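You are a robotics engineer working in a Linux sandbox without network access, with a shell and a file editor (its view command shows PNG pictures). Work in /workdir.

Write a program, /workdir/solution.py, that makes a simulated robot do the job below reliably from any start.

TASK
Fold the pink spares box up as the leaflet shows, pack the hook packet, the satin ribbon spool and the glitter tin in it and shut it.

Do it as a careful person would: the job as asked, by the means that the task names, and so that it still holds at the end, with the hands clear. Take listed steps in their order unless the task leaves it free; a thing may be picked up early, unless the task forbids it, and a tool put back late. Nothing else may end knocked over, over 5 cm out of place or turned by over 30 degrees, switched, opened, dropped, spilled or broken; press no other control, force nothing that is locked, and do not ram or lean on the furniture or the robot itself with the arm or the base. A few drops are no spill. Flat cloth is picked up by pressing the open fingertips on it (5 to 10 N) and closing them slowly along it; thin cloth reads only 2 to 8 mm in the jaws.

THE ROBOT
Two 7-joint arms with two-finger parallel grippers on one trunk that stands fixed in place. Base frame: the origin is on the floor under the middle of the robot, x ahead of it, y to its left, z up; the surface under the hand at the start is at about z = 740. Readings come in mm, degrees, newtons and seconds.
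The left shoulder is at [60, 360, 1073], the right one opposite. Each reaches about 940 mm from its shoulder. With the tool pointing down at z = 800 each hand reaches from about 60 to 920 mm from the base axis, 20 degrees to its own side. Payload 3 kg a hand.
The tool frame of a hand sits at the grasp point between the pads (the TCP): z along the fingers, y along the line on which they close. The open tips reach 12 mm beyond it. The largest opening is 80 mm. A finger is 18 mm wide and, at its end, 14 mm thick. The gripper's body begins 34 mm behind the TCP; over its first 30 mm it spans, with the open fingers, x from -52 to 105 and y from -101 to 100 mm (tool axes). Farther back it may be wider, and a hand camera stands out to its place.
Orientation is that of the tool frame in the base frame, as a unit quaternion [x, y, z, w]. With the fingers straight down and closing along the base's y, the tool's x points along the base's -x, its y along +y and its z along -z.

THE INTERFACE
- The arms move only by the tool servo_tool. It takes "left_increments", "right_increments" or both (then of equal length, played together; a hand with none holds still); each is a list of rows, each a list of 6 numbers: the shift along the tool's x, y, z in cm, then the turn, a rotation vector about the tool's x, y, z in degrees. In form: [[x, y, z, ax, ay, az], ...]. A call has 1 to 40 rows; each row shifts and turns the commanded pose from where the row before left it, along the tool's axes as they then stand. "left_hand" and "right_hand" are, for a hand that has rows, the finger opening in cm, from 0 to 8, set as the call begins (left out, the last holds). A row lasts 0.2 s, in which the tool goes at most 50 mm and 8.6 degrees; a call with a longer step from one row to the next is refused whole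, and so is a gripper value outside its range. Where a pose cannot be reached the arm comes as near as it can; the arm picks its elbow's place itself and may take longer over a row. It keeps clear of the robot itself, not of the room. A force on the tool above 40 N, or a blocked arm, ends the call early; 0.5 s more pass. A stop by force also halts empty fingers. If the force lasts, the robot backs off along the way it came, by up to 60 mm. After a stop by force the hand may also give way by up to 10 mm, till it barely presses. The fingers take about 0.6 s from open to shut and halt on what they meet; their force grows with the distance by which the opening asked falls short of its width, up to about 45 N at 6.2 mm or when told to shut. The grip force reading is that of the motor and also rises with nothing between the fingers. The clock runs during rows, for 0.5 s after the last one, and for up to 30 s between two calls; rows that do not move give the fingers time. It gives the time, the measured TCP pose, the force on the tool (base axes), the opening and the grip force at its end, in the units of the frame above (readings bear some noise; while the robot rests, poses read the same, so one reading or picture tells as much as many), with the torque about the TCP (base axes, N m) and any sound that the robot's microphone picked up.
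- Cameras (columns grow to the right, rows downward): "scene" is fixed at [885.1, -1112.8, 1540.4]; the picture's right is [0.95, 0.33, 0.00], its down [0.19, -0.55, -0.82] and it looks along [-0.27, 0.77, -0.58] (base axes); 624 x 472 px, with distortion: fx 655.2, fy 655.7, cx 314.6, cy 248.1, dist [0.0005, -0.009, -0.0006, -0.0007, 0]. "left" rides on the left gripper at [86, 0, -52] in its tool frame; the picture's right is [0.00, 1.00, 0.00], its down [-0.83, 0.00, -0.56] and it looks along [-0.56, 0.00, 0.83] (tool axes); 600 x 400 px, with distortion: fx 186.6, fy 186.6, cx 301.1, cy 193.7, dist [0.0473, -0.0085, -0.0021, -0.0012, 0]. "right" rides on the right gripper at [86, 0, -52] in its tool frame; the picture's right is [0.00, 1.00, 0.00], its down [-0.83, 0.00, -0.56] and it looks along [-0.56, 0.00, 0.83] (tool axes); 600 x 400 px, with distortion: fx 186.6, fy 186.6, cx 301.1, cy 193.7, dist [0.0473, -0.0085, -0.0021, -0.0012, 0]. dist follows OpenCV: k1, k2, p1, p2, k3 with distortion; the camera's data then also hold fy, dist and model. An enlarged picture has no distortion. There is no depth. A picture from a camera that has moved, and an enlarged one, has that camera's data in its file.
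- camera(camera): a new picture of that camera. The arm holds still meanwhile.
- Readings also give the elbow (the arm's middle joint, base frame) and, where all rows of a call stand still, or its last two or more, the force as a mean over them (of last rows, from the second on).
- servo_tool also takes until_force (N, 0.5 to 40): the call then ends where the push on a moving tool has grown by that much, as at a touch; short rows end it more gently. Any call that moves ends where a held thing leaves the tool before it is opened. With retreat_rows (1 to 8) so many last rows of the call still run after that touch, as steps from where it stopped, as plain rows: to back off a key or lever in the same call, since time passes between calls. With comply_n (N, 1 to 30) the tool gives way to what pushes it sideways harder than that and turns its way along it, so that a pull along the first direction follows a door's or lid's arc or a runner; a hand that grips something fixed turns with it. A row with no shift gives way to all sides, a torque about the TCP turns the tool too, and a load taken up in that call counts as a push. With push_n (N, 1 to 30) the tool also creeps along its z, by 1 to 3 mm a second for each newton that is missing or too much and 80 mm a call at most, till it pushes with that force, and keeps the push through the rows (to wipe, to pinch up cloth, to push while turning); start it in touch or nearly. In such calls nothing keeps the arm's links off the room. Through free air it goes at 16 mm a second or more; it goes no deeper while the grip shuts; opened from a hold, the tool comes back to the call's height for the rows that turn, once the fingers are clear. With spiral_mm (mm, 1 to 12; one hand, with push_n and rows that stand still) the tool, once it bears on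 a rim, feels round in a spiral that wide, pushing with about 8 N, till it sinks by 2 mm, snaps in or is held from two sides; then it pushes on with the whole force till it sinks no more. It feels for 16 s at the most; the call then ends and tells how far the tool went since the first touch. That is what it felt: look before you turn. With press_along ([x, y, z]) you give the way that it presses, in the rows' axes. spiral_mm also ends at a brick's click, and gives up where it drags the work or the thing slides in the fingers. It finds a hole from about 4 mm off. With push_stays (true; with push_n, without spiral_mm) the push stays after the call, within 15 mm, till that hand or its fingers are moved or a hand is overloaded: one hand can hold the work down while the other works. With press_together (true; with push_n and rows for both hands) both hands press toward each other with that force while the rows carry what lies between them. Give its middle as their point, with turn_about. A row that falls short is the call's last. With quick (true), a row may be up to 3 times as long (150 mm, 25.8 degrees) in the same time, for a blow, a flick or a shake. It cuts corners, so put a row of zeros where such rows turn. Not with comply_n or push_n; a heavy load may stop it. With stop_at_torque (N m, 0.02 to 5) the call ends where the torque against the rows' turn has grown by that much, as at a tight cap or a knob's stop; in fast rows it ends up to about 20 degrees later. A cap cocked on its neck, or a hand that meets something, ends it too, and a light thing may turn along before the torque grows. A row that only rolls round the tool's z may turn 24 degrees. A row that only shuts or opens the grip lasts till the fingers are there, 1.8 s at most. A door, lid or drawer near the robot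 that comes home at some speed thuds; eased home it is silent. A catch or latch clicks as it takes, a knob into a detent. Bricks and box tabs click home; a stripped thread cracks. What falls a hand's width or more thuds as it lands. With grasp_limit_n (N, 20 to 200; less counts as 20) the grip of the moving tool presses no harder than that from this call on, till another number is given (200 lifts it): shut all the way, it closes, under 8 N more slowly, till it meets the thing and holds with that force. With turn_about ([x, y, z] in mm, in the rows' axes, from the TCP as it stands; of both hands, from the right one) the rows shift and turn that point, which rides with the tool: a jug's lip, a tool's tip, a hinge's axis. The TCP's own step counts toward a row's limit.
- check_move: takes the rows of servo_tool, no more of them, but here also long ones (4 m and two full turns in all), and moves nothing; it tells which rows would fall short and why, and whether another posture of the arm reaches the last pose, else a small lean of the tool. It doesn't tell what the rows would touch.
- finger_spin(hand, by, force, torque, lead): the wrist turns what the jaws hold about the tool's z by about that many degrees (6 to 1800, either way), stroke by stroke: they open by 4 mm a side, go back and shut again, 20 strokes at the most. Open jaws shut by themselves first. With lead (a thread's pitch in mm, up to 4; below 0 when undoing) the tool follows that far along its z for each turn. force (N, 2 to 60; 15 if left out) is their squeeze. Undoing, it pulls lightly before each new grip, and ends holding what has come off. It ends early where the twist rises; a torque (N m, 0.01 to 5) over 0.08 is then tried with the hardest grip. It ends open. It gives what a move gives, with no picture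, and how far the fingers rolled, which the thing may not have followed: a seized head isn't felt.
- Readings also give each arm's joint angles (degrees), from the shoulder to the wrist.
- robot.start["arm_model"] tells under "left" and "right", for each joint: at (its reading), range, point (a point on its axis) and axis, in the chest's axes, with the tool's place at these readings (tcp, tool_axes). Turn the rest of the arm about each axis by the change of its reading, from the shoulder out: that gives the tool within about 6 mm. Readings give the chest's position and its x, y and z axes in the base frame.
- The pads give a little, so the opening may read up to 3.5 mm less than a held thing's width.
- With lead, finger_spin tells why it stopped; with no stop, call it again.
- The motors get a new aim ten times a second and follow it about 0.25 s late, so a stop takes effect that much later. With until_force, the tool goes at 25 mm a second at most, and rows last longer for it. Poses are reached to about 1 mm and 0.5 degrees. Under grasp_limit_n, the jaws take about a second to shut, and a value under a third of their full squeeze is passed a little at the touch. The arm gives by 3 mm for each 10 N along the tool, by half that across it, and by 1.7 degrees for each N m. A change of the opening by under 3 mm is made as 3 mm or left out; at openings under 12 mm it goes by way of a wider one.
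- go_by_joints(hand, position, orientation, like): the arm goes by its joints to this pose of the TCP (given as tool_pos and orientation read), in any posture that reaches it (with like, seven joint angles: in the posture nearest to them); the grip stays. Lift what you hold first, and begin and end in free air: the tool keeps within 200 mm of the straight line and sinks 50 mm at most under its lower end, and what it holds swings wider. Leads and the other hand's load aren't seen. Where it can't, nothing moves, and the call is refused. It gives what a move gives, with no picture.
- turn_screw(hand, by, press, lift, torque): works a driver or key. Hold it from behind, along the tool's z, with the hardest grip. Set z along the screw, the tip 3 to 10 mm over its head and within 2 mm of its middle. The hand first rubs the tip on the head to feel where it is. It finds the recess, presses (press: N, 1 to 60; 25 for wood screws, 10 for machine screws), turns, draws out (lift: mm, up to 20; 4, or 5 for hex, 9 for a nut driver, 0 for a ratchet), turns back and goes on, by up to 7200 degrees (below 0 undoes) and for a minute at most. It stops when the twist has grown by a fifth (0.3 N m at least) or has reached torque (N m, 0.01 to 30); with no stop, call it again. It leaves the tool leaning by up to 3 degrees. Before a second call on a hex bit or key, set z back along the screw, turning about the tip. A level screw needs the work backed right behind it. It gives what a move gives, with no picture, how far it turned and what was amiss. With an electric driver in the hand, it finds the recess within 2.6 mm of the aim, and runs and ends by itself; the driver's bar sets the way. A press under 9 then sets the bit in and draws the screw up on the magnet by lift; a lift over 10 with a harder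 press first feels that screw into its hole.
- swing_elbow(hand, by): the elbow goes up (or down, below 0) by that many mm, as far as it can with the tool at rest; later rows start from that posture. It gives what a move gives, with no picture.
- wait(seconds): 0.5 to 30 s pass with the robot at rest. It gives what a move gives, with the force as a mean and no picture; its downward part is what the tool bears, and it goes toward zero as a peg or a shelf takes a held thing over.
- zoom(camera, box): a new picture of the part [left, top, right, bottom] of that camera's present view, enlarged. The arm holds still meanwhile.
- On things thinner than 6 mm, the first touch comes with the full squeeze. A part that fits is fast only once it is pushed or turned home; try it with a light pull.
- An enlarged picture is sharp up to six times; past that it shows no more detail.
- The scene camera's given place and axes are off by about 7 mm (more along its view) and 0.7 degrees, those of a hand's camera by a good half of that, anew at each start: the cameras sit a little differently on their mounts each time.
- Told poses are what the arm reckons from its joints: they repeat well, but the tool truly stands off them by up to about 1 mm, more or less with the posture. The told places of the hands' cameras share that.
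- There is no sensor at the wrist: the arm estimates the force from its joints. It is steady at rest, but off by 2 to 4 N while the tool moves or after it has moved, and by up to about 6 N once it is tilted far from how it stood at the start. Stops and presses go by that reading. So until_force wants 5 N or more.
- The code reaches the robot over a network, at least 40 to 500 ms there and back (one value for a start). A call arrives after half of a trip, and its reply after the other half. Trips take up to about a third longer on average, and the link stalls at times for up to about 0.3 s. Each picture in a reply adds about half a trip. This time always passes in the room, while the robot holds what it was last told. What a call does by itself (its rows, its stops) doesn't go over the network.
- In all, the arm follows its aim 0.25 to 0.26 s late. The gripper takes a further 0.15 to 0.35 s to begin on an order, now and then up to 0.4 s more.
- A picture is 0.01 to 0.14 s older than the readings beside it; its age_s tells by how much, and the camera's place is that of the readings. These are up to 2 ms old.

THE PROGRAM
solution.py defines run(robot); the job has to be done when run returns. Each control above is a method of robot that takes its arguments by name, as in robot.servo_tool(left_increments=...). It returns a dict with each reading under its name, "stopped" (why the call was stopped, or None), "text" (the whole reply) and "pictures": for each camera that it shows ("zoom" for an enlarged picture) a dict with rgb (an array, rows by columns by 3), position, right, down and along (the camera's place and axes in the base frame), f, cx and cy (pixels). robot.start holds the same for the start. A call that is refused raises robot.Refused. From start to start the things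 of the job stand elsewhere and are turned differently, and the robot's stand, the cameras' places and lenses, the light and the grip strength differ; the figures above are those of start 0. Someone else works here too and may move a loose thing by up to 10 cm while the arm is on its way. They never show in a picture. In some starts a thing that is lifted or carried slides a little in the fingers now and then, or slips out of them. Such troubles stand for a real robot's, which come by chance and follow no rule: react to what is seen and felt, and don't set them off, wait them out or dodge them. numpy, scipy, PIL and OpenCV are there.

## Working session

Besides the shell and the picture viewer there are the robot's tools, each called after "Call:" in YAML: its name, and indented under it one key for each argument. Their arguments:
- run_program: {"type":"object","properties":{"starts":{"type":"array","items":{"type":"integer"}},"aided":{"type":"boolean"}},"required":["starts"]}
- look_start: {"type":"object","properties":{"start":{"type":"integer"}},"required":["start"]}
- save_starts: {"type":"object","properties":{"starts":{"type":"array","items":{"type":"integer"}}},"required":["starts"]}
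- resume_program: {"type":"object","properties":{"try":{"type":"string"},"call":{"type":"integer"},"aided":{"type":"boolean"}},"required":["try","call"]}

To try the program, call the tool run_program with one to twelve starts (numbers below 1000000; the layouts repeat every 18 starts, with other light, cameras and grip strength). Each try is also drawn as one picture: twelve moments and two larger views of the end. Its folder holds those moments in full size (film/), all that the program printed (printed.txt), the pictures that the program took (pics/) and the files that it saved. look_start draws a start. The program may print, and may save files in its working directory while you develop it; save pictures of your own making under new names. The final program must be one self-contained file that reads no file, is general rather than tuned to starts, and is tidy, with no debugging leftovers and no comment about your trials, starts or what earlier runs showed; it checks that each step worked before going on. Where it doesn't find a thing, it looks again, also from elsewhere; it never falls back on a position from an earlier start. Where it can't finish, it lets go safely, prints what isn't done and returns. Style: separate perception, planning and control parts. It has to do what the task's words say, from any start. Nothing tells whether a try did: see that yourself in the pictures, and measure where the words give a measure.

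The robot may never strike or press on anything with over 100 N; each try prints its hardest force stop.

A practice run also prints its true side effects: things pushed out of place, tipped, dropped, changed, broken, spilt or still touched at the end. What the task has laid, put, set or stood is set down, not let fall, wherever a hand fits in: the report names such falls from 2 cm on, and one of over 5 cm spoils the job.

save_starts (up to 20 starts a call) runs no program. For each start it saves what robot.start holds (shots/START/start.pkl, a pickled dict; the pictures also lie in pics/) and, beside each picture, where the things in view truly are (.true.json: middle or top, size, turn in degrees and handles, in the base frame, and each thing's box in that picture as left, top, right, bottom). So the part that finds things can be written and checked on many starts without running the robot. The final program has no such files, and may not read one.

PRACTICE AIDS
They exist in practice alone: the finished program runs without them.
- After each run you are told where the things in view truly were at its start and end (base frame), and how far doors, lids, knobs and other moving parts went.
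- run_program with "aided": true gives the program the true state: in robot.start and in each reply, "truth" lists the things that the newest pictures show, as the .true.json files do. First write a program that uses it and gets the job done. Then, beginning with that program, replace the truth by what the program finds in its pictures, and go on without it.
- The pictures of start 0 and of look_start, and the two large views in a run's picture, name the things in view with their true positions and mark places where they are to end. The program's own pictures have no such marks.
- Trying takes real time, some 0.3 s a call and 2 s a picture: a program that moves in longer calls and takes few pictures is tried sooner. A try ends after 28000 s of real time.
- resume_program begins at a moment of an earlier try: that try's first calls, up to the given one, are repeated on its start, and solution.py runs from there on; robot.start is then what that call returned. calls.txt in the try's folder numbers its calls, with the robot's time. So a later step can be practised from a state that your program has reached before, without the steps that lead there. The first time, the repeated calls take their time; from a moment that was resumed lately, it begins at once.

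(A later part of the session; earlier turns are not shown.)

Call:
run_program:
  starts: [1000,2017,3002,4007,5006,6001,7007,8008,9000,10011]

```text
start 1000: the program ran to its end; ended at 1118 s after 590 calls; force stops 1, the hardest at 40 N; side effects: none; picture: runs/078_start1000/film.png
truly, at the start (base frame, mm): pink spares box middle [592.0, -163.0, 741.0], turned 76.0 degrees; hook packet middle [810.0, -267.0, 749.0], turned 3.0 degrees; pink spares box inside top [591.0, -163.0, 743.0], turned 76.0 degrees; satin ribbon spool middle [715.0, -19.0, 749.0], turned 47.0 degrees; glitter tin middle [766.0, -81.0, 749.0], turned -78.0 degrees; pink spares box left side middle [565.0, -272.0, 741.0], turned to -0.0 degrees (shut 90.0, open 0.0); pink spares box left front ear middle [654.0, -295.0, 741.0], turned to -0.0 degrees (shut 90.0, open 0.0); pink spares box left back ear middle [476.0, -249.0, 741.0], turned to 0.0 degrees (shut 90.0, open 0.0); box leaflet middle [865.0, 31.0, 873.0], turned -45.0 degrees; orange reel cap middle [771.0, -509.0, 749.0], turned 45.0 degrees; pink spares box left lid wing middle [391.0, -216.0, 741.0], turned to 0.0 degrees (shut 90.0, open 0.0); pink spares box front wall middle [682.0, -186.0, 741.0], turned to -0.0 degrees (shut 90.0, open 0.0); teal bobbin middle [813.0, -467.0, 746.0], turned 45.0 degrees; pink spares box wall top middle [710.0, -193.0, 741.0], turned to -0.0 degrees (shut 90.0, open 0.0); pink spares box back wall middle [503.0, -140.0, 741.0], turned to -0.0 degrees (shut 90.0, open 0.0); pink spares box right side middle [620.0, -54.0, 741.0], turned to -0.0 degrees (shut 90.0, open 0.0)
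truly, at the end (base frame, mm): pink spares box middle [605.0, -201.0, 741.0], turned 75.0 degrees; pink spares box left lid wing middle [579.0, -279.0, 773.0], turned to 90.3 degrees (shut 90.0, open 0.0); pink spares box left side middle [582.0, -285.0, 767.0], turned to 89.3 degrees (shut 90.0, open 0.0); pink spares box lid middle [598.0, -199.0, 792.0], turned to 92.7 degrees (shut 90.0, open 0.0); pink spares box back wall middle [539.0, -183.0, 767.0], turned to 87.5 degrees (shut 90.0, open 0.0); pink spares box wall top middle [666.0, -218.0, 793.0], turned to 87.2 degrees (shut 90.0, open 0.0); pink spares box lid flap middle [658.0, -216.0, 771.0], turned to 87.0 degrees (shut 90.0, open 0.0); pink spares box inner wall middle [662.0, -217.0, 768.0], turned to 92.0 degrees (shut 90.0, open 0.0); pink spares box front wall middle [669.0, -219.0, 767.0], turned to 89.4 degrees (shut 90.0, open 0.0); pink spares box right lid wing middle [622.0, -121.0, 773.0], turned to 90.4 degrees (shut 90.0, open 0.0); pink spares box right side middle [627.0, -117.0, 767.0], turned to 89.3 degrees (shut 90.0, open 0.0); pink spares box right front ear middle [681.0, -162.0, 767.0], turned to 89.6 degrees (shut 90.0, open 0.0)
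truly, parts that move: pink spares box left side turns from 90 (shut) to 0 (open) degrees: -0 at the start, -0 to 156.5 on the way, 89.3 at the end; pink spares box left front ear turns from 90 (shut) to 0 (open) degrees: -0 at the start, -55.8 to 146.5 on the way, 89.6 at the end; pink spares box left back ear turns from 90 (shut) to 0 (open) degrees: 0 at the start, -63.9 to 145 on the way, 89.5 at the end; pink spares box left lid wing turns from 90 (shut) to 0 (open) degrees: 0 at the start, 0 to 156.4 on the way, 90.3 at the end; pink spares box front wall turns from 90 (shut) to 0 (open) degrees: -0 at the start, -0.1 to 90.7 on the way, 89.4 at the end; pink spares box wall top turns from 90 (shut) to 0 (open) degrees: -0 at the start, -0.6 to 94 on the way, 87.2 at the end; pink spares box back wall turns from 90 (shut) to 0 (open) degrees: -0 at the start, -4 to 88.5 on the way, 87.5 at the end; pink spares box right side turns from 90 (shut) to 0 (open) degrees: -0 at the start, -0 to 155.9 on the way, 89.3 at the end

start 2017: the program ran to its end; ended at 1137 s after 576 calls; force stops 3, the hardest at 40 N; side effects: none; picture: runs/078_start2017/film.png
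truly, at the start (base frame, mm): pink spares box middle [542.0, 85.0, 741.0], turned 68.0 degrees; hook packet middle [822.0, 257.0, 749.0], turned 169.0 degrees; pink spares box inside top [540.0, 85.0, 743.0], turned 68.0 degrees; satin ribbon spool middle [524.0, 282.0, 749.0], turned 26.0 degrees; glitter tin middle [732.0, 210.0, 749.0], turned 6.0 degrees; box leaflet middle [590.0, 434.0, 873.0], turned 0.0 degrees; pink spares box left back ear middle [415.0, 15.0, 741.0], turned to 0.0 degrees (shut 90.0, open 0.0); pink spares box right back ear middle [498.0, 223.0, 741.0], turned to 0.0 degrees (shut 90.0, open 0.0); pink spares box right lid wing middle [410.0, 246.0, 741.0], turned to 0.0 degrees (shut 90.0, open 0.0); pink spares box left side middle [500.0, -20.0, 741.0], turned to -0.0 degrees (shut 90.0, open 0.0); pink spares box left lid wing middle [335.0, 59.0, 741.0], turned to 0.0 degrees (shut 90.0, open 0.0); pink spares box right side middle [583.0, 189.0, 741.0], turned to -0.0 degrees (shut 90.0, open 0.0); pink spares box back wall middle [456.0, 119.0, 741.0], turned to -0.0 degrees (shut 90.0, open 0.0); pink spares box left front ear middle [586.0, -54.0, 741.0], turned to -0.0 degrees (shut 90.0, open 0.0); pink spares box lid middle [375.0, 151.0, 741.0], turned to -0.0 degrees (shut 90.0, open 0.0); pink spares box right front ear middle [669.0, 154.0, 741.0], turned to -0.0 degrees (shut 90.0, open 0.0)
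truly, at the end (base frame, mm): pink spares box middle [613.0, 47.0, 741.0], turned 69.0 degrees; box leaflet middle [590.0, 434.0, 873.0], turned 0.0 degrees; pink spares box back wall middle [550.0, 71.0, 767.0], turned to 87.5 degrees (shut 90.0, open 0.0); pink spares box right lid wing middle [639.0, 125.0, 773.0], turned to 90.5 degrees (shut 90.0, open 0.0); pink spares box right side middle [644.0, 128.0, 767.0], turned to 89.3 degrees (shut 90.0, open 0.0); pink spares box lid middle [606.0, 49.0, 792.0], turned to 92.7 degrees (shut 90.0, open 0.0); pink spares box left lid wing middle [579.0, -28.0, 773.0], turned to 89.3 degrees (shut 90.0, open 0.0); pink spares box left side middle [582.0, -34.0, 767.0], turned to 89.3 degrees (shut 90.0, open 0.0)
truly, parts that move: pink spares box left back ear turns from 90 (shut) to 0 (open) degrees: 0 at the start, -63.4 to 145.7 on the way, 89.5 at the end; pink spares box right back ear turns from 90 (shut) to 0 (open) degrees: 0 at the start, -57.4 to 142.4 on the way, 89.5 at the end; pink spares box right lid wing turns from 90 (shut) to 0 (open) degrees: 0 at the start, 0 to 156.1 on the way, 90.5 at the end; pink spares box left side turns from 90 (shut) to 0 (open) degrees: -0 at the start, -0.1 to 156.3 on the way, 89.3 at the end; pink spares box left lid wing turns from 90 (shut) to 0 (open) degrees: 0 at the start, 0 to 153.8 on the way, 89.3 at the end; pink spares box right side turns from 90 (shut) to 0 (open) degrees: -0 at the start, -0 to 156.2 on the way, 89.3 at the end; pink spares box back wall turns from 90 (shut) to 0 (open) degrees: -0 at the start, -4.3 to 88.1 on the way, 87.5 at the end; pink spares box left front ear turns from 90 (shut) to 0 (open) degrees: -0 at the start, -55.5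 to 147 on the way, 89.6 at the end

start 3002: the program ran to its end; ended at 1406 s after 673 calls; force stops 1, the hardest at 40 N; side effects: none; picture: runs/078_start3002/film.png
truly, at the start (base frame, mm): pink spares box middle [461.0, -176.0, 741.0], turned -146.0 degrees; hook packet middle [780.0, -233.0, 749.0], turned 151.0 degrees; pink spares box inside top [462.0, -177.0, 743.0], turned -146.0 degrees; satin ribbon spool middle [636.0, -33.0, 749.0], turned 144.0 degrees; glitter tin middle [749.0, -149.0, 749.0], turned -91.0 degrees; pink spares box right lid wing middle [480.0, -384.0, 741.0], turned to 0.0 degrees (shut 90.0, open 0.0); pink spares box lid middle [562.0, -324.0, 741.0], turned to -0.0 degrees (shut 90.0, open 0.0); pink spares box right back ear middle [420.0, -315.0, 741.0], turned to 0.0 degrees (shut 90.0, open 0.0); pink spares box back wall middle [513.0, -252.0, 741.0], turned to -0.0 degrees (shut 90.0, open 0.0); pink spares box lid flap middle [608.0, -393.0, 741.0], turned to 0.0 degrees (shut 90.0, open 0.0); pink spares box left lid wing middle [647.0, -270.0, 741.0], turned to 0.0 degrees (shut 90.0, open 0.0); pink spares box right side middle [368.0, -239.0, 741.0], turned to -0.0 degrees (shut 90.0, open 0.0); orange reel cap middle [665.0, -474.0, 749.0], turned 45.0 degrees; pink spares box left back ear middle [605.0, -189.0, 741.0], turned to 0.0 degrees (shut 90.0, open 0.0); teal bobbin middle [707.0, -431.0, 746.0], turned 45.0 degrees; reel holder middle [757.0, -361.0, 783.0], turned -45.0 degrees
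truly, at the end (base frame, mm): pink spares box middle [453.0, -156.0, 741.0], turned -150.0 degrees; pink spares box lid middle [457.0, -163.0, 792.0], turned to 93.2 degrees (shut 90.0, open 0.0); pink spares box right lid wing middle [384.0, -201.0, 773.0], turned to 88.7 degrees (shut 90.0, open 0.0); pink spares box back wall middle [487.0, -215.0, 767.0], turned to 87.5 degrees (shut 90.0, open 0.0); pink spares box right side middle [378.0, -199.0, 767.0], turned to 89.5 degrees (shut 90.0, open 0.0); pink spares box wall top middle [422.0, -101.0, 793.0], turned to 89.8 degrees (shut 90.0, open 0.0); pink spares box lid flap middle [426.0, -108.0, 770.0], turned to 86.5 degrees (shut 90.0, open 0.0); pink spares box left lid wing middle [526.0, -120.0, 773.0], turned to 90.1 degrees (shut 90.0, open 0.0); pink spares box inner wall middle [423.0, -105.0, 767.0], turned to 89.4 degrees (shut 90.0, open 0.0); pink spares box front wall middle [420.0, -98.0, 767.0], turned to 89.4 degrees (shut 90.0, open 0.0); pink spares box left side middle [528.0, -113.0, 767.0], turned to 89.4 degrees (shut 90.0, open 0.0); orange reel cap middle [665.0, -474.0, 749.0], turned 45.0 degrees
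truly, parts that move: pink spares box right lid wing turns from 90 (shut) to 0 (open) degrees: 0 at the start, 0 to 154.4 on the way, 88.7 at the end; pink spares box lid turns from 90 (shut) to 0 (open) degrees: -0 at the start, -0.3 to 93.2 on the way, 93.2 at the end; pink spares box right back ear turns from 90 (shut) to 0 (open) degrees: 0 at the start, -61.7 to 146.2 on the way, 89.4 at the end; pink spares box back wall turns from 90 (shut) to 0 (open) degrees: -0 at the start, -3.1 to 87.7 on the way, 87.5 at the end; pink spares box lid flap turns from 90 (shut) to 0 (open) degrees: 0 at the start, 0 to 108.2 on the way, 86.5 at the end; pink spares box left lid wing turns from 90 (shut) to 0 (open) degrees: 0 at the start, 0 to 156.2 on the way, 90.1 at the end; pink spares box right side turns from 90 (shut) to 0 (open) degrees: -0 at the start, -0 to 155.8 on the way, 89.5 at the end; pink spares box left back ear turns from 90 (shut) to 0 (open) degrees: 0 at the start, -56.3 to 146.6 on the way, 89.4 at the end

start 4007: the program ran to its end; ended at 1078 s after 554 calls; force stops 2, the hardest at 40 N; side effects: none; picture: runs/078_start4007/film.png
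truly, at the start (base frame, mm): pink spares box middle [656.0, -163.0, 741.0], turned 38.0 degrees; hook packet middle [830.0, -40.0, 749.0], turned 38.0 degrees; pink spares box inside top [655.0, -162.0, 743.0], turned 38.0 degrees; satin ribbon spool middle [747.0, 46.0, 749.0], turned 81.0 degrees; glitter tin middle [901.0, -94.0, 749.0], turned -113.0 degrees; box leaflet middle [865.0, 172.0, 873.0], turned -45.0 degrees; pink spares box right lid wing middle [622.0, 43.0, 741.0], turned to 0.0 degrees (shut 90.0, open 0.0); pink spares box left side middle [568.0, -233.0, 741.0], turned to -0.0 degrees (shut 90.0, open 0.0); pink spares box left front ear middle [626.0, -305.0, 741.0], turned to -0.0 degrees (shut 90.0, open 0.0); pink spares box left back ear middle [511.0, -161.0, 741.0], turned to 0.0 degrees (shut 90.0, open 0.0); pink spares box right back ear middle [687.0, -21.0, 741.0], turned to 0.0 degrees (shut 90.0, open 0.0); pink spares box lid flap middle [493.0, 42.0, 741.0], turned to 0.0 degrees (shut 90.0, open 0.0); pink spares box lid middle [545.0, -22.0, 741.0], turned to -0.0 degrees (shut 90.0, open 0.0); pink spares box left lid wing middle [464.0, -83.0, 741.0], turned to 0.0 degrees (shut 90.0, open 0.0); pink spares box right side middle [744.0, -93.0, 741.0], turned to -0.0 degrees (shut 90.0, open 0.0); pink spares box front wall middle [713.0, -235.0, 741.0], turned to -0.0 degrees (shut 90.0, open 0.0)
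truly, at the end (base frame, mm): pink spares box middle [652.0, -119.0, 741.0], turned 37.0 degrees; pink spares box inside top [651.0, -118.0, 743.0], turned 37.0 degrees; pink spares box left lid wing middle [583.0, -165.0, 772.0], turned to 88.8 degrees (shut 90.0, open 0.0); pink spares box left side middle [582.0, -171.0, 767.0], turned to 89.6 degrees (shut 90.0, open 0.0); pink spares box left back ear middle [567.0, -103.0, 767.0], turned to 89.4 degrees (shut 90.0, open 0.0); pink spares box wall top middle [690.0, -170.0, 793.0], turned to 86.9 degrees (shut 90.0, open 0.0); pink spares box lid middle [648.0, -113.0, 791.0], turned to 93.5 degrees (shut 90.0, open 0.0); pink spares box lid flap middle [685.0, -163.0, 769.0], turned to 86.3 degrees (shut 90.0, open 0.0); pink spares box inner wall middle [688.0, -167.0, 768.0], turned to 92.3 degrees (shut 90.0, open 0.0); pink spares box front wall middle [692.0, -173.0, 767.0], turned to 89.4 degrees (shut 90.0, open 0.0); pink spares box back wall middle [611.0, -65.0, 767.0], turned to 87.6 degrees (shut 90.0, open 0.0)
truly, parts that move: pink spares box right lid wing turns from 90 (shut) to 0 (open) degrees: 0 at the start, 0 to 155.8 on the way, 89.9 at the end; pink spares box left side turns from 90 (shut) to 0 (open) degrees: -0 at the start, -0 to 156.3 on the way, 89.6 at the end; pink spares box left front ear turns from 90 (shut) to 0 (open) degrees: -0 at the start, -57.4 to 147.4 on the way, 89.6 at the end; pink spares box left back ear turns from 90 (shut) to 0 (open) degrees: 0 at the start, -56.9 to 146.2 on the way, 89.4 at the end; pink spares box right back ear turns from 90 (shut) to 0 (open) degrees: 0 at the start, -56.2 to 142 on the way, 89.5 at the end; pink spares box lid flap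 turns from 90 (shut) to 0 (open) degrees: 0 at the start, 0 to 102.1 on the way, 86.3 at the end; pink spares box lid turns from 90 (shut) to 0 (open) degrees: -0 at the start, -0.7 to 93.5 on the way, 93.5 at the end; pink spares box left lid wing turns from 90 (shut) to 0 (open) degrees: 0 at the start, 0 to 153.8 on the way, 88.8 at the end

start 5006: the program ran to its end; ended at 1138 s after 568 calls; force stops 1, the hardest at 40 N; side effects: none; picture: runs/078_start5006/film.png
truly, at the start (base frame, mm): pink spares box middle [530.0, -121.0, 741.0], turned -152.0 degrees; hook packet middle [796.0, -201.0, 749.0], turned -86.0 degrees; pink spares box inside top [531.0, -122.0, 743.0], turned -152.0 degrees; satin ribbon spool middle [617.0, 54.0, 749.0], turned -31.0 degrees; glitter tin middle [904.0, -161.0, 749.0], turned -31.0 degrees; pink spares box right lid wing middle [525.0, -329.0, 741.0], turned to 0.0 degrees (shut 90.0, open 0.0); pink spares box right back ear middle [474.0, -254.0, 741.0], turned to 0.0 degrees (shut 90.0, open 0.0); pink spares box lid middle [613.0, -279.0, 741.0], turned to -0.0 degrees (shut 90.0, open 0.0); pink spares box back wall middle [573.0, -202.0, 741.0], turned to -0.0 degrees (shut 90.0, open 0.0); pink spares box left front ear middle [587.0, 13.0, 741.0], turned to -0.0 degrees (shut 90.0, open 0.0); pink spares box right side middle [431.0, -172.0, 741.0], turned to -0.0 degrees (shut 90.0, open 0.0); pink spares box lid flap middle [651.0, -353.0, 741.0], turned to 0.0 degrees (shut 90.0, open 0.0); box leaflet middle [795.0, 101.0, 873.0], turned -45.0 degrees; pink spares box inner wall middle [461.0, 12.0, 741.0], turned to -0.0 degrees (shut 90.0, open 0.0); pink spares box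 wall top middle [474.0, -13.0, 741.0], turned to -0.0 degrees (shut 90.0, open 0.0); pink spares box front wall middle [488.0, -39.0, 741.0], turned to -0.0 degrees (shut 90.0, open 0.0)
truly, at the end (base frame, mm): pink spares box middle [540.0, -68.0, 741.0], turned -153.0 degrees; pink spares box right lid wing middle [468.0, -109.0, 773.0], turned to 88.9 degrees (shut 90.0, open 0.0); pink spares box right side middle [463.0, -107.0, 767.0], turned to 89.4 degrees (shut 90.0, open 0.0); pink spares box back wall middle [571.0, -128.0, 767.0], turned to 87.5 degrees (shut 90.0, open 0.0); pink spares box lid middle [543.0, -74.0, 792.0], turned to 93.0 degrees (shut 90.0, open 0.0); pink spares box wall top middle [511.0, -11.0, 793.0], turned to 87.5 degrees (shut 90.0, open 0.0); pink spares box inner wall middle [513.0, -15.0, 768.0], turned to 91.7 degrees (shut 90.0, open 0.0); pink spares box front wall middle [510.0, -8.0, 767.0], turned to 89.4 degrees (shut 90.0, open 0.0); orange reel cap middle [700.0, -439.0, 749.0], turned 45.0 degrees
truly, parts that move: pink spares box right lid wing turns from 90 (shut) to 0 (open) degrees: 0 at the start, 0 to 154 on the way, 88.9 at the end; pink spares box right back ear turns from 90 (shut) to 0 (open) degrees: 0 at the start, -57.1 to 146.9 on the way, 89.4 at the end; pink spares box lid turns from 90 (shut) to 0 (open) degrees: -0 at the start, -0.3 to 93 on the way, 93 at the end; pink spares box back wall turns from 90 (shut) to 0 (open) degrees: -0 at the start, -3.9 to 87.5 on the way, 87.5 at the end; pink spares box left front ear turns from 90 (shut) to 0 (open) degrees: -0 at the start, -51.9 to 146.6 on the way, 89.6 at the end; pink spares box right side turns from 90 (shut) to 0 (open) degrees: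 -0 at the start, -0 to 156.9 on the way, 89.4 at the end; pink spares box lid flap turns from 90 (shut) to 0 (open) degrees: 0 at the start, 0 to 100.4 on the way, 86.7 at the end; pink spares box inner wall turns from 90 (shut) to 0 (open) degrees: -0 at the start, -0 to 134.6 on the way, 91.7 at the end

start 6001: the program ran to its end; ended at 1123 s after 601 calls; force stops 1, the hardest at 40 N; side effects: none; picture: runs/078_start6001/film.png
truly, at the start (base frame, mm): pink spares box middle [673.0, -58.0, 741.0], turned 69.0 degrees; hook packet middle [886.0, -188.0, 749.0], turned -133.0 degrees; pink spares box inside top [671.0, -58.0, 743.0], turned 69.0 degrees; satin ribbon spool middle [686.0, 176.0, 749.0], turned 22.0 degrees; glitter tin middle [856.0, 55.0, 749.0], turned -77.0 degrees; pink spares box left side middle [633.0, -163.0, 741.0], turned to -0.0 degrees (shut 90.0, open 0.0); pink spares box right lid wing middle [539.0, 102.0, 741.0], turned to 0.0 degrees (shut 90.0, open 0.0); pink spares box left front ear middle [719.0, -196.0, 741.0], turned to -0.0 degrees (shut 90.0, open 0.0); pink spares box left back ear middle [547.0, -130.0, 741.0], turned to 0.0 degrees (shut 90.0, open 0.0); pink spares box right back ear middle [628.0, 79.0, 741.0], turned to 0.0 degrees (shut 90.0, open 0.0); orange reel cap middle [841.0, -368.0, 749.0], turned 45.0 degrees; pink spares box lid middle [506.0, 6.0, 741.0], turned to 0.0 degrees (shut 90.0, open 0.0); pink spares box lid flap middle [429.0, 36.0, 741.0], turned to 0.0 degrees (shut 90.0, open 0.0); pink spares box back wall middle [587.0, -25.0, 741.0], turned to -0.0 degrees (shut 90.0, open 0.0); pink spares box right side middle [714.0, 46.0, 741.0], turned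 to -0.0 degrees (shut 90.0, open 0.0); teal bobbin middle [884.0, -325.0, 746.0], turned 45.0 degrees
truly, at the end (base frame, mm): pink spares box middle [692.0, 16.0, 741.0], turned 86.0 degrees; pink spares box right back ear middle [633.0, 78.0, 767.0], turned to 89.5 degrees (shut 90.0, open 0.0)
truly, parts that move: pink spares box left side turns from 90 (shut) to 0 (open) degrees: -0 at the start, -0 to 156.5 on the way, 89.3 at the end; pink spares box right lid wing turns from 90 (shut) to 0 (open) degrees: 0 at the start, 0 to 156.9 on the way, 90.9 at the end; pink spares box left front ear turns from 90 (shut) to 0 (open) degrees: -0 at the start, -55.8 to 146.8 on the way, 89.6 at the end; pink spares box left back ear turns from 90 (shut) to 0 (open) degrees: 0 at the start, -64 to 146.1 on the way, 89.5 at the end; pink spares box right back ear turns from 90 (shut) to 0 (open) degrees: 0 at the start, -55.9 to 146.2 on the way, 89.5 at the end; pink spares box lid turns from 90 (shut) to 0 (open) degrees: 0 at the start, -0.2 to 92.3 on the way, 92.3 at the end; pink spares box lid flap turns from 90 (shut) to 0 (open) degrees: 0 at the start, 0 to 113 on the way, 87.5 at the end; pink spares box back wall turns from 90 (shut) to 0 (open) degrees: -0 at the start, -3.4 to 88.7 on the way, 88.3 at the end

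start 7007: the program ran to its end; ended at 1226 s after 637 calls; force stops 2, the hardest at 40 N; side effects: none; picture: runs/078_start7007/film.png
truly, at the start (base frame, mm): pink spares box middle [528.0, 190.0, 741.0], turned 77.0 degrees; hook packet middle [822.0, 362.0, 749.0], turned 4.0 degrees; pink spares box inside top [527.0, 191.0, 743.0], turned 77.0 degrees; satin ribbon spool middle [581.0, 377.0, 749.0], turned 13.0 degrees; glitter tin middle [690.0, 328.0, 749.0], turned -58.0 degrees; box leaflet middle [590.0, 534.0, 873.0], turned 0.0 degrees; pink spares box left back ear middle [414.0, 101.0, 741.0], turned to 0.0 degrees (shut 90.0, open 0.0); pink spares box left side middle [504.0, 81.0, 741.0], turned to -0.0 degrees (shut 90.0, open 0.0); pink spares box left lid wing middle [328.0, 131.0, 741.0], turned to 0.0 degrees (shut 90.0, open 0.0); pink spares box right lid wing middle [372.0, 328.0, 741.0], turned to 0.0 degrees (shut 90.0, open 0.0); pink spares box back wall middle [438.0, 210.0, 741.0], turned to -0.0 degrees (shut 90.0, open 0.0); pink spares box right back ear middle [463.0, 320.0, 741.0], turned to 0.0 degrees (shut 90.0, open 0.0); pink spares box left front ear middle [594.0, 61.0, 741.0], turned to -0.0 degrees (shut 90.0, open 0.0); pink spares box lid middle [353.0, 229.0, 741.0], turned to -0.0 degrees (shut 90.0, open 0.0); pink spares box right side middle [553.0, 300.0, 741.0], turned to -0.0 degrees (shut 90.0, open 0.0); pink spares box front wall middle [618.0, 170.0, 741.0], turned to -0.0 degrees (shut 90.0, open 0.0)
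truly, at the end (base frame, mm): pink spares box middle [624.0, 137.0, 741.0], turned 79.0 degrees; box leaflet middle [590.0, 534.0, 873.0], turned 0.0 degrees; pink spares box back wall middle [558.0, 150.0, 767.0], turned to 87.7 degrees (shut 90.0, open 0.0); pink spares box right lid wing middle [635.0, 219.0, 773.0], turned to 89.6 degrees (shut 90.0, open 0.0); pink spares box lid middle [617.0, 139.0, 792.0], turned to 92.3 degrees (shut 90.0, open 0.0); pink spares box right side middle [640.0, 223.0, 767.0], turned to 89.3 degrees (shut 90.0, open 0.0); pink spares box wall top middle [687.0, 126.0, 793.0], turned to 86.3 degrees (shut 90.0, open 0.0); pink spares box right front ear middle [697.0, 182.0, 767.0], turned to 89.6 degrees (shut 90.0, open 0.0); pink spares box left lid wing middle [605.0, 57.0, 773.0], turned to 89.4 degrees (shut 90.0, open 0.0); pink spares box lid flap middle [678.0, 127.0, 771.0], turned to 87.4 degrees (shut 90.0, open 0.0); pink spares box inner wall middle [683.0, 127.0, 768.0], turned to 92.8 degrees (shut 90.0, open 0.0); pink spares box left side middle [608.0, 52.0, 767.0], turned to 89.3 degrees (shut 90.0, open 0.0); pink spares box front wall middle [690.0, 125.0, 767.0], turned to 89.4 degrees (shut 90.0, open 0.0)
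truly, parts that move: pink spares box left back ear turns from 90 (shut) to 0 (open) degrees: 0 at the start, -64.1 to 145.8 on the way, 89.4 at the end; pink spares box left side turns from 90 (shut) to 0 (open) degrees: -0 at the start, -0 to 156.5 on the way, 89.3 at the end; pink spares box left lid wing turns from 90 (shut) to 0 (open) degrees: 0 at the start, 0 to 154.1 on the way, 89.4 at the end; pink spares box right lid wing turns from 90 (shut) to 0 (open) degrees: 0 at the start, 0 to 154.3 on the way, 89.6 at the end; pink spares box back wall turns from 90 (shut) to 0 (open) degrees: -0 at the start, -3.8 to 88 on the way, 87.7 at the end; pink spares box right back ear turns from 90 (shut) to 0 (open) degrees: 0 at the start, -57.5 to 142.7 on the way, 89.4 at the end; pink spares box left front ear turns from 90 (shut) to 0 (open) degrees: -0 at the start, -55.8 to 143.7 on the way, 89.6 at the end; pink spares box lid turns from 90 (shut) to 0 (open) degrees: -0 at the start, -0.5 to 92.3 on the way, 92.3 at the end

start 8008: the program ran to its end; ended at 1232 s after 570 calls; force stops 0; side effects: none; picture: runs/078_start8008/film.png
truly, at the start (base frame, mm): pink spares box middle [641.0, -160.0, 741.0], turned 38.0 degrees; hook packet middle [920.0, -186.0, 749.0], turned -121.0 degrees; pink spares box inside top [640.0, -158.0, 743.0], turned 38.0 degrees; satin ribbon spool middle [776.0, -9.0, 749.0], turned -44.0 degrees; glitter tin middle [826.0, -74.0, 749.0], turned 60.0 degrees; pink spares box left front ear middle [610.0, -302.0, 741.0], turned to -0.0 degrees (shut 90.0, open 0.0); pink spares box left side middle [553.0, -229.0, 741.0], turned to -0.0 degrees (shut 90.0, open 0.0); pink spares box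 wall top middle [716.0, -255.0, 741.0], turned to -0.0 degrees (shut 90.0, open 0.0); pink spares box inner wall middle [734.0, -277.0, 741.0], turned to -0.0 degrees (shut 90.0, open 0.0); pink spares box front wall middle [698.0, -232.0, 741.0], turned to -0.0 degrees (shut 90.0, open 0.0); pink spares box right lid wing middle [607.0, 46.0, 741.0], turned to 0.0 degrees (shut 90.0, open 0.0); pink spares box lid flap middle [478.0, 45.0, 741.0], turned to -0.0 degrees (shut 90.0, open 0.0); orange reel cap middle [806.0, -474.0, 749.0], turned 45.0 degrees; pink spares box left back ear middle [496.0, -157.0, 741.0], turned to 0.0 degrees (shut 90.0, open 0.0); pink spares box lid middle [529.0, -19.0, 741.0], turned to -0.0 degrees (shut 90.0, open 0.0); pink spares box right back ear middle [671.0, -18.0, 741.0], turned to 0.0 degrees (shut 90.0, open 0.0)
truly, at the end (base frame, mm): pink spares box middle [652.0, -124.0, 741.0], turned 20.0 degrees; pink spares box inside top [651.0, -122.0, 743.0], turned 20.0 degrees; pink spares box left lid wing middle [573.0, -147.0, 772.0], turned to 90.7 degrees (shut 90.0, open 0.0); pink spares box left side middle [570.0, -153.0, 767.0], turned to 89.5 degrees (shut 90.0, open 0.0); pink spares box left front ear middle [619.0, -203.0, 767.0], turned to 89.6 degrees (shut 90.0, open 0.0); pink spares box wall top middle [673.0, -183.0, 793.0], turned to 86.4 degrees (shut 90.0, open 0.0); pink spares box lid middle [650.0, -117.0, 791.0], turned to 93.7 degrees (shut 90.0, open 0.0); pink spares box left back ear middle [576.0, -84.0, 767.0], turned to 89.4 degrees (shut 90.0, open 0.0); pink spares box front wall middle [675.0, -187.0, 767.0], turned to 89.4 degrees (shut 90.0, open 0.0); pink spares box lid flap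 middle [671.0, -176.0, 769.0], turned to 86.0 degrees (shut 90.0, open 0.0); pink spares box inner wall middle [672.0, -180.0, 768.0], turned to 92.8 degrees (shut 90.0, open 0.0); pink spares box back wall middle [629.0, -60.0, 767.0], turned to 87.6 degrees (shut 90.0, open 0.0)
truly, parts that move: pink spares box left front ear turns from 90 (shut) to 0 (open) degrees: -0 at the start, -56.6 to 147.1 on the way, 89.6 at the end; pink spares box left side turns from 90 (shut) to 0 (open) degrees: -0 at the start, -0.1 to 156.2 on the way, 89.5 at the end; pink spares box wall top turns from 90 (shut) to 0 (open) degrees: -0 at the start, -0.3 to 93.5 on the way, 86.4 at the end; pink spares box inner wall turns from 90 (shut) to 0 (open) degrees: -0 at the start, -0 to 138.1 on the way, 92.8 at the end; pink spares box front wall turns from 90 (shut) to 0 (open) degrees: -0 at the start, -0.1 to 90.7 on the way, 89.4 at the end; pink spares box right lid wing turns from 90 (shut) to 0 (open) degrees: 0 at the start, 0 to 156.6 on the way, 90.7 at the end; pink spares box lid flap turns from 90 (shut) to 0 (open) degrees: -0 at the start, -0 to 104.8 on the way, 86 at the end; pink spares box left back ear turns from 90 (shut) to 0 (open) degrees: 0 at the start, -58.4 to 145 on the way, 89.4 at the end

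start 9000: the program ran to its end; ended at 1039 s after 558 calls; force stops 3, the hardest at 40 N; side effects: none; picture: runs/078_start9000/film.png
truly, at the start (base frame, mm): pink spares box middle [589.0, -237.0, 741.0], turned 27.0 degrees; hook packet middle [780.0, -160.0, 749.0], turned -41.0 degrees; pink spares box inside top [588.0, -236.0, 743.0], turned 27.0 degrees; satin ribbon spool middle [588.0, 87.0, 749.0], turned -36.0 degrees; glitter tin middle [691.0, -58.0, 749.0], turned -53.0 degrees; box leaflet middle [763.0, 120.0, 873.0], turned -43.0 degrees; pink spares box left front ear middle [530.0, -370.0, 741.0], turned to -0.0 degrees (shut 90.0, open 0.0); pink spares box lid flap middle [471.0, -4.0, 741.0], turned to 0.0 degrees (shut 90.0, open 0.0); pink spares box left side middle [489.0, -288.0, 741.0], turned to -0.0 degrees (shut 90.0, open 0.0); pink spares box front wall middle [630.0, -320.0, 741.0], turned to -0.0 degrees (shut 90.0, open 0.0); pink spares box wall top middle [643.0, -346.0, 741.0], turned to -0.0 degrees (shut 90.0, open 0.0); pink spares box inner wall middle [656.0, -371.0, 741.0], turned to -0.0 degrees (shut 90.0, open 0.0); pink spares box right lid wing middle [597.0, -29.0, 741.0], turned to 0.0 degrees (shut 90.0, open 0.0); orange reel cap middle [700.0, -438.0, 749.0], turned 45.0 degrees; pink spares box left back ear middle [448.0, -206.0, 741.0], turned to 0.0 degrees (shut 90.0, open 0.0); pink spares box lid middle [508.0, -77.0, 741.0], turned to -0.0 degrees (shut 90.0, open 0.0)
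truly, at the end (base frame, mm): pink spares box middle [562.0, -192.0, 741.0], turned 25.0 degrees; pink spares box inside top [561.0, -190.0, 743.0], turned 25.0 degrees; pink spares box left lid wing middle [486.0, -223.0, 773.0], turned to 89.9 degrees (shut 90.0, open 0.0); pink spares box left side middle [483.0, -229.0, 767.0], turned to 89.5 degrees (shut 90.0, open 0.0); pink spares box wall top middle [589.0, -249.0, 793.0], turned to 87.2 degrees (shut 90.0, open 0.0); pink spares box left front ear middle [537.0, -274.0, 767.0], turned to 89.6 degrees (shut 90.0, open 0.0); pink spares box lid middle [559.0, -186.0, 792.0], turned to 92.7 degrees (shut 90.0, open 0.0); pink spares box lid flap middle [585.0, -242.0, 771.0], turned to 87.0 degrees (shut 90.0, open 0.0); pink spares box left back ear middle [482.0, -159.0, 767.0], turned to 89.4 degrees (shut 90.0, open 0.0); pink spares box inner wall middle [587.0, -246.0, 768.0], turned to 92.0 degrees (shut 90.0, open 0.0); pink spares box front wall middle [590.0, -252.0, 767.0], turned to 89.4 degrees (shut 90.0, open 0.0); pink spares box back wall middle [533.0, -131.0, 767.0], turned to 87.5 degrees (shut 90.0, open 0.0); pink spares box right side middle [640.0, -155.0, 767.0], turned to 89.3 degrees (shut 90.0, open 0.0); orange reel cap middle [700.0, -438.0, 749.0], turned 45.0 degrees
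truly, parts that move: pink spares box left front ear turns from 90 (shut) to 0 (open) degrees: -0 at the start, -64.6 to 146 on the way, 89.6 at the end; pink spares box lid flap turns from 90 (shut) to 0 (open) degrees: 0 at the start, 0 to 105.2 on the way, 87 at the end; pink spares box left side turns from 90 (shut) to 0 (open) degrees: -0 at the start, -0 to 156.7 on the way, 89.5 at the end; pink spares box front wall turns from 90 (shut) to 0 (open) degrees: -0 at the start, -0.1 to 90.5 on the way, 89.4 at the end; pink spares box wall top turns from 90 (shut) to 0 (open) degrees: -0 at the start, -0.1 to 91.9 on the way, 87.2 at the end; pink spares box inner wall turns from 90 (shut) to 0 (open) degrees: -0 at the start, -0 to 135.6 on the way, 92 at the end; pink spares box right lid wing turns from 90 (shut) to 0 (open) degrees: 0 at the start, 0 to 156.4 on the way, 90.2 at the end; pink spares box left back ear turns from 90 (shut) to 0 (open) degrees: 0 at the start, -56.9 to 145.5 on the way, 89.4 at the end

start 10011: the program ran to its end; ended at 1106 s after 623 calls; force stops 2, the hardest at 40 N; side effects: none; picture: runs/078_start10011/film.png
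truly, at the start (base frame, mm): pink spares box middle [546.0, -200.0, 741.0], turned 51.0 degrees; hook packet middle [607.0, -2.0, 749.0], turned 135.0 degrees; pink spares box inside top [545.0, -199.0, 743.0], turned 51.0 degrees; satin ribbon spool middle [805.0, -209.0, 749.0], turned -39.0 degrees; glitter tin middle [714.0, -92.0, 749.0], turned 47.0 degrees; pink spares box left front ear middle [549.0, -346.0, 741.0], turned to -0.0 degrees (shut 90.0, open 0.0); pink spares box left side middle [476.0, -288.0, 741.0], turned to -0.0 degrees (shut 90.0, open 0.0); pink spares box front wall middle [618.0, -258.0, 741.0], turned to -0.0 degrees (shut 90.0, open 0.0); pink spares box wall top middle [641.0, -276.0, 741.0], turned to -0.0 degrees (shut 90.0, open 0.0); box leaflet middle [759.0, 66.0, 873.0], turned -45.0 degrees; pink spares box inner wall middle [663.0, -294.0, 741.0], turned to -0.0 degrees (shut 90.0, open 0.0); orange reel cap middle [665.0, -474.0, 749.0], turned 45.0 degrees; teal bobbin middle [707.0, -431.0, 746.0], turned 45.0 degrees; pink spares box left back ear middle [405.0, -231.0, 741.0], turned to 0.0 degrees (shut 90.0, open 0.0); reel holder middle [757.0, -361.0, 783.0], turned -45.0 degrees; pink spares box back wall middle [474.0, -143.0, 741.0], turned to -0.0 degrees (shut 90.0, open 0.0)
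truly, at the end (base frame, mm): pink spares box middle [610.0, -241.0, 741.0], turned 90.0 degrees; pink spares box back wall middle [542.0, -241.0, 767.0], turned to 87.6 degrees (shut 90.0, open 0.0); pink spares box lid middle [603.0, -241.0, 791.0], turned to 93.5 degrees (shut 90.0, open 0.0); pink spares box left lid wing middle [606.0, -323.0, 772.0], turned to 89.4 degrees (shut 90.0, open 0.0); pink spares box left side middle [611.0, -327.0, 767.0], turned to 89.4 degrees (shut 90.0, open 0.0); pink spares box wall top middle [674.0, -240.0, 793.0], turned to 88.9 degrees (shut 90.0, open 0.0); pink spares box right lid wing middle [605.0, -158.0, 772.0], turned to 88.5 degrees (shut 90.0, open 0.0); pink spares box right side middle [610.0, -154.0, 767.0], turned to 89.6 degrees (shut 90.0, open 0.0); pink spares box lid flap middle [665.0, -240.0, 769.0], turned to 86.2 degrees (shut 90.0, open 0.0); pink spares box inner wall middle [670.0, -240.0, 768.0], turned to 90.3 degrees (shut 90.0, open 0.0); pink spares box front wall middle [677.0, -240.0, 767.0], turned to 89.4 degrees (shut 90.0, open 0.0); pink spares box right front ear middle [673.0, -183.0, 767.0], turned to 89.6 degrees (shut 90.0, open 0.0); orange reel cap middle [665.0, -474.0, 749.0], turned 45.0 degrees
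truly, parts that move: pink spares box left front ear turns from 90 (shut) to 0 (open) degrees: -0 at the start, -55.5 to 146.9 on the way, 89.6 at the end; pink spares box left side turns from 90 (shut) to 0 (open) degrees: -0 at the start, -0 to 156.4 on the way, 89.4 at the end; pink spares box front wall turns from 90 (shut) to 0 (open) degrees: -0 at the start, -0.2 to 90.6 on the way, 89.4 at the end; pink spares box wall top turns from 90 (shut) to 0 (open) degrees: -0 at the start, -0 to 93.6 on the way, 88.9 at the end; pink spares box inner wall turns from 90 (shut) to 0 (open) degrees: -0 at the start, -0.1 to 137.7 on the way, 90.3 at the end; pink spares box left back ear turns from 90 (shut) to 0 (open) degrees: 0 at the start, -63.8 to 145.7 on the way, 89.5 at the end; pink spares box back wall turns from 90 (shut) to 0 (open) degrees: -0 at the start, -3.5 to 90.3 on the way, 87.6 at the end; pink spares box left lid wing turns from 90 (shut) to 0 (open) degrees: 0 at the start, 0 to 155.5 on the way, 89.4 at the end
```

```bash
cd /workdir; for n in 1000 2017 3002 4007 5006 6001 7007 8008 9000 10011; do echo "$n: $(cat runs/078_start$n/printed.txt | head -3)"; done; cd dev && python3 inside.py 078 1000:605:-201:75 2017:613:47:69 3002:453:-156:-150 4007:652:-119:37 5006:540:-68:-153 6001:692:16:86 7007:624:137:79 8008:652:-124:20 9000:562:-192:25 10011:610:-241:90
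```

```text
1000: 
2017: 
3002: 
4007: 
5006: 
6001: 
7007: 
8008: 
9000: 
10011: 
```

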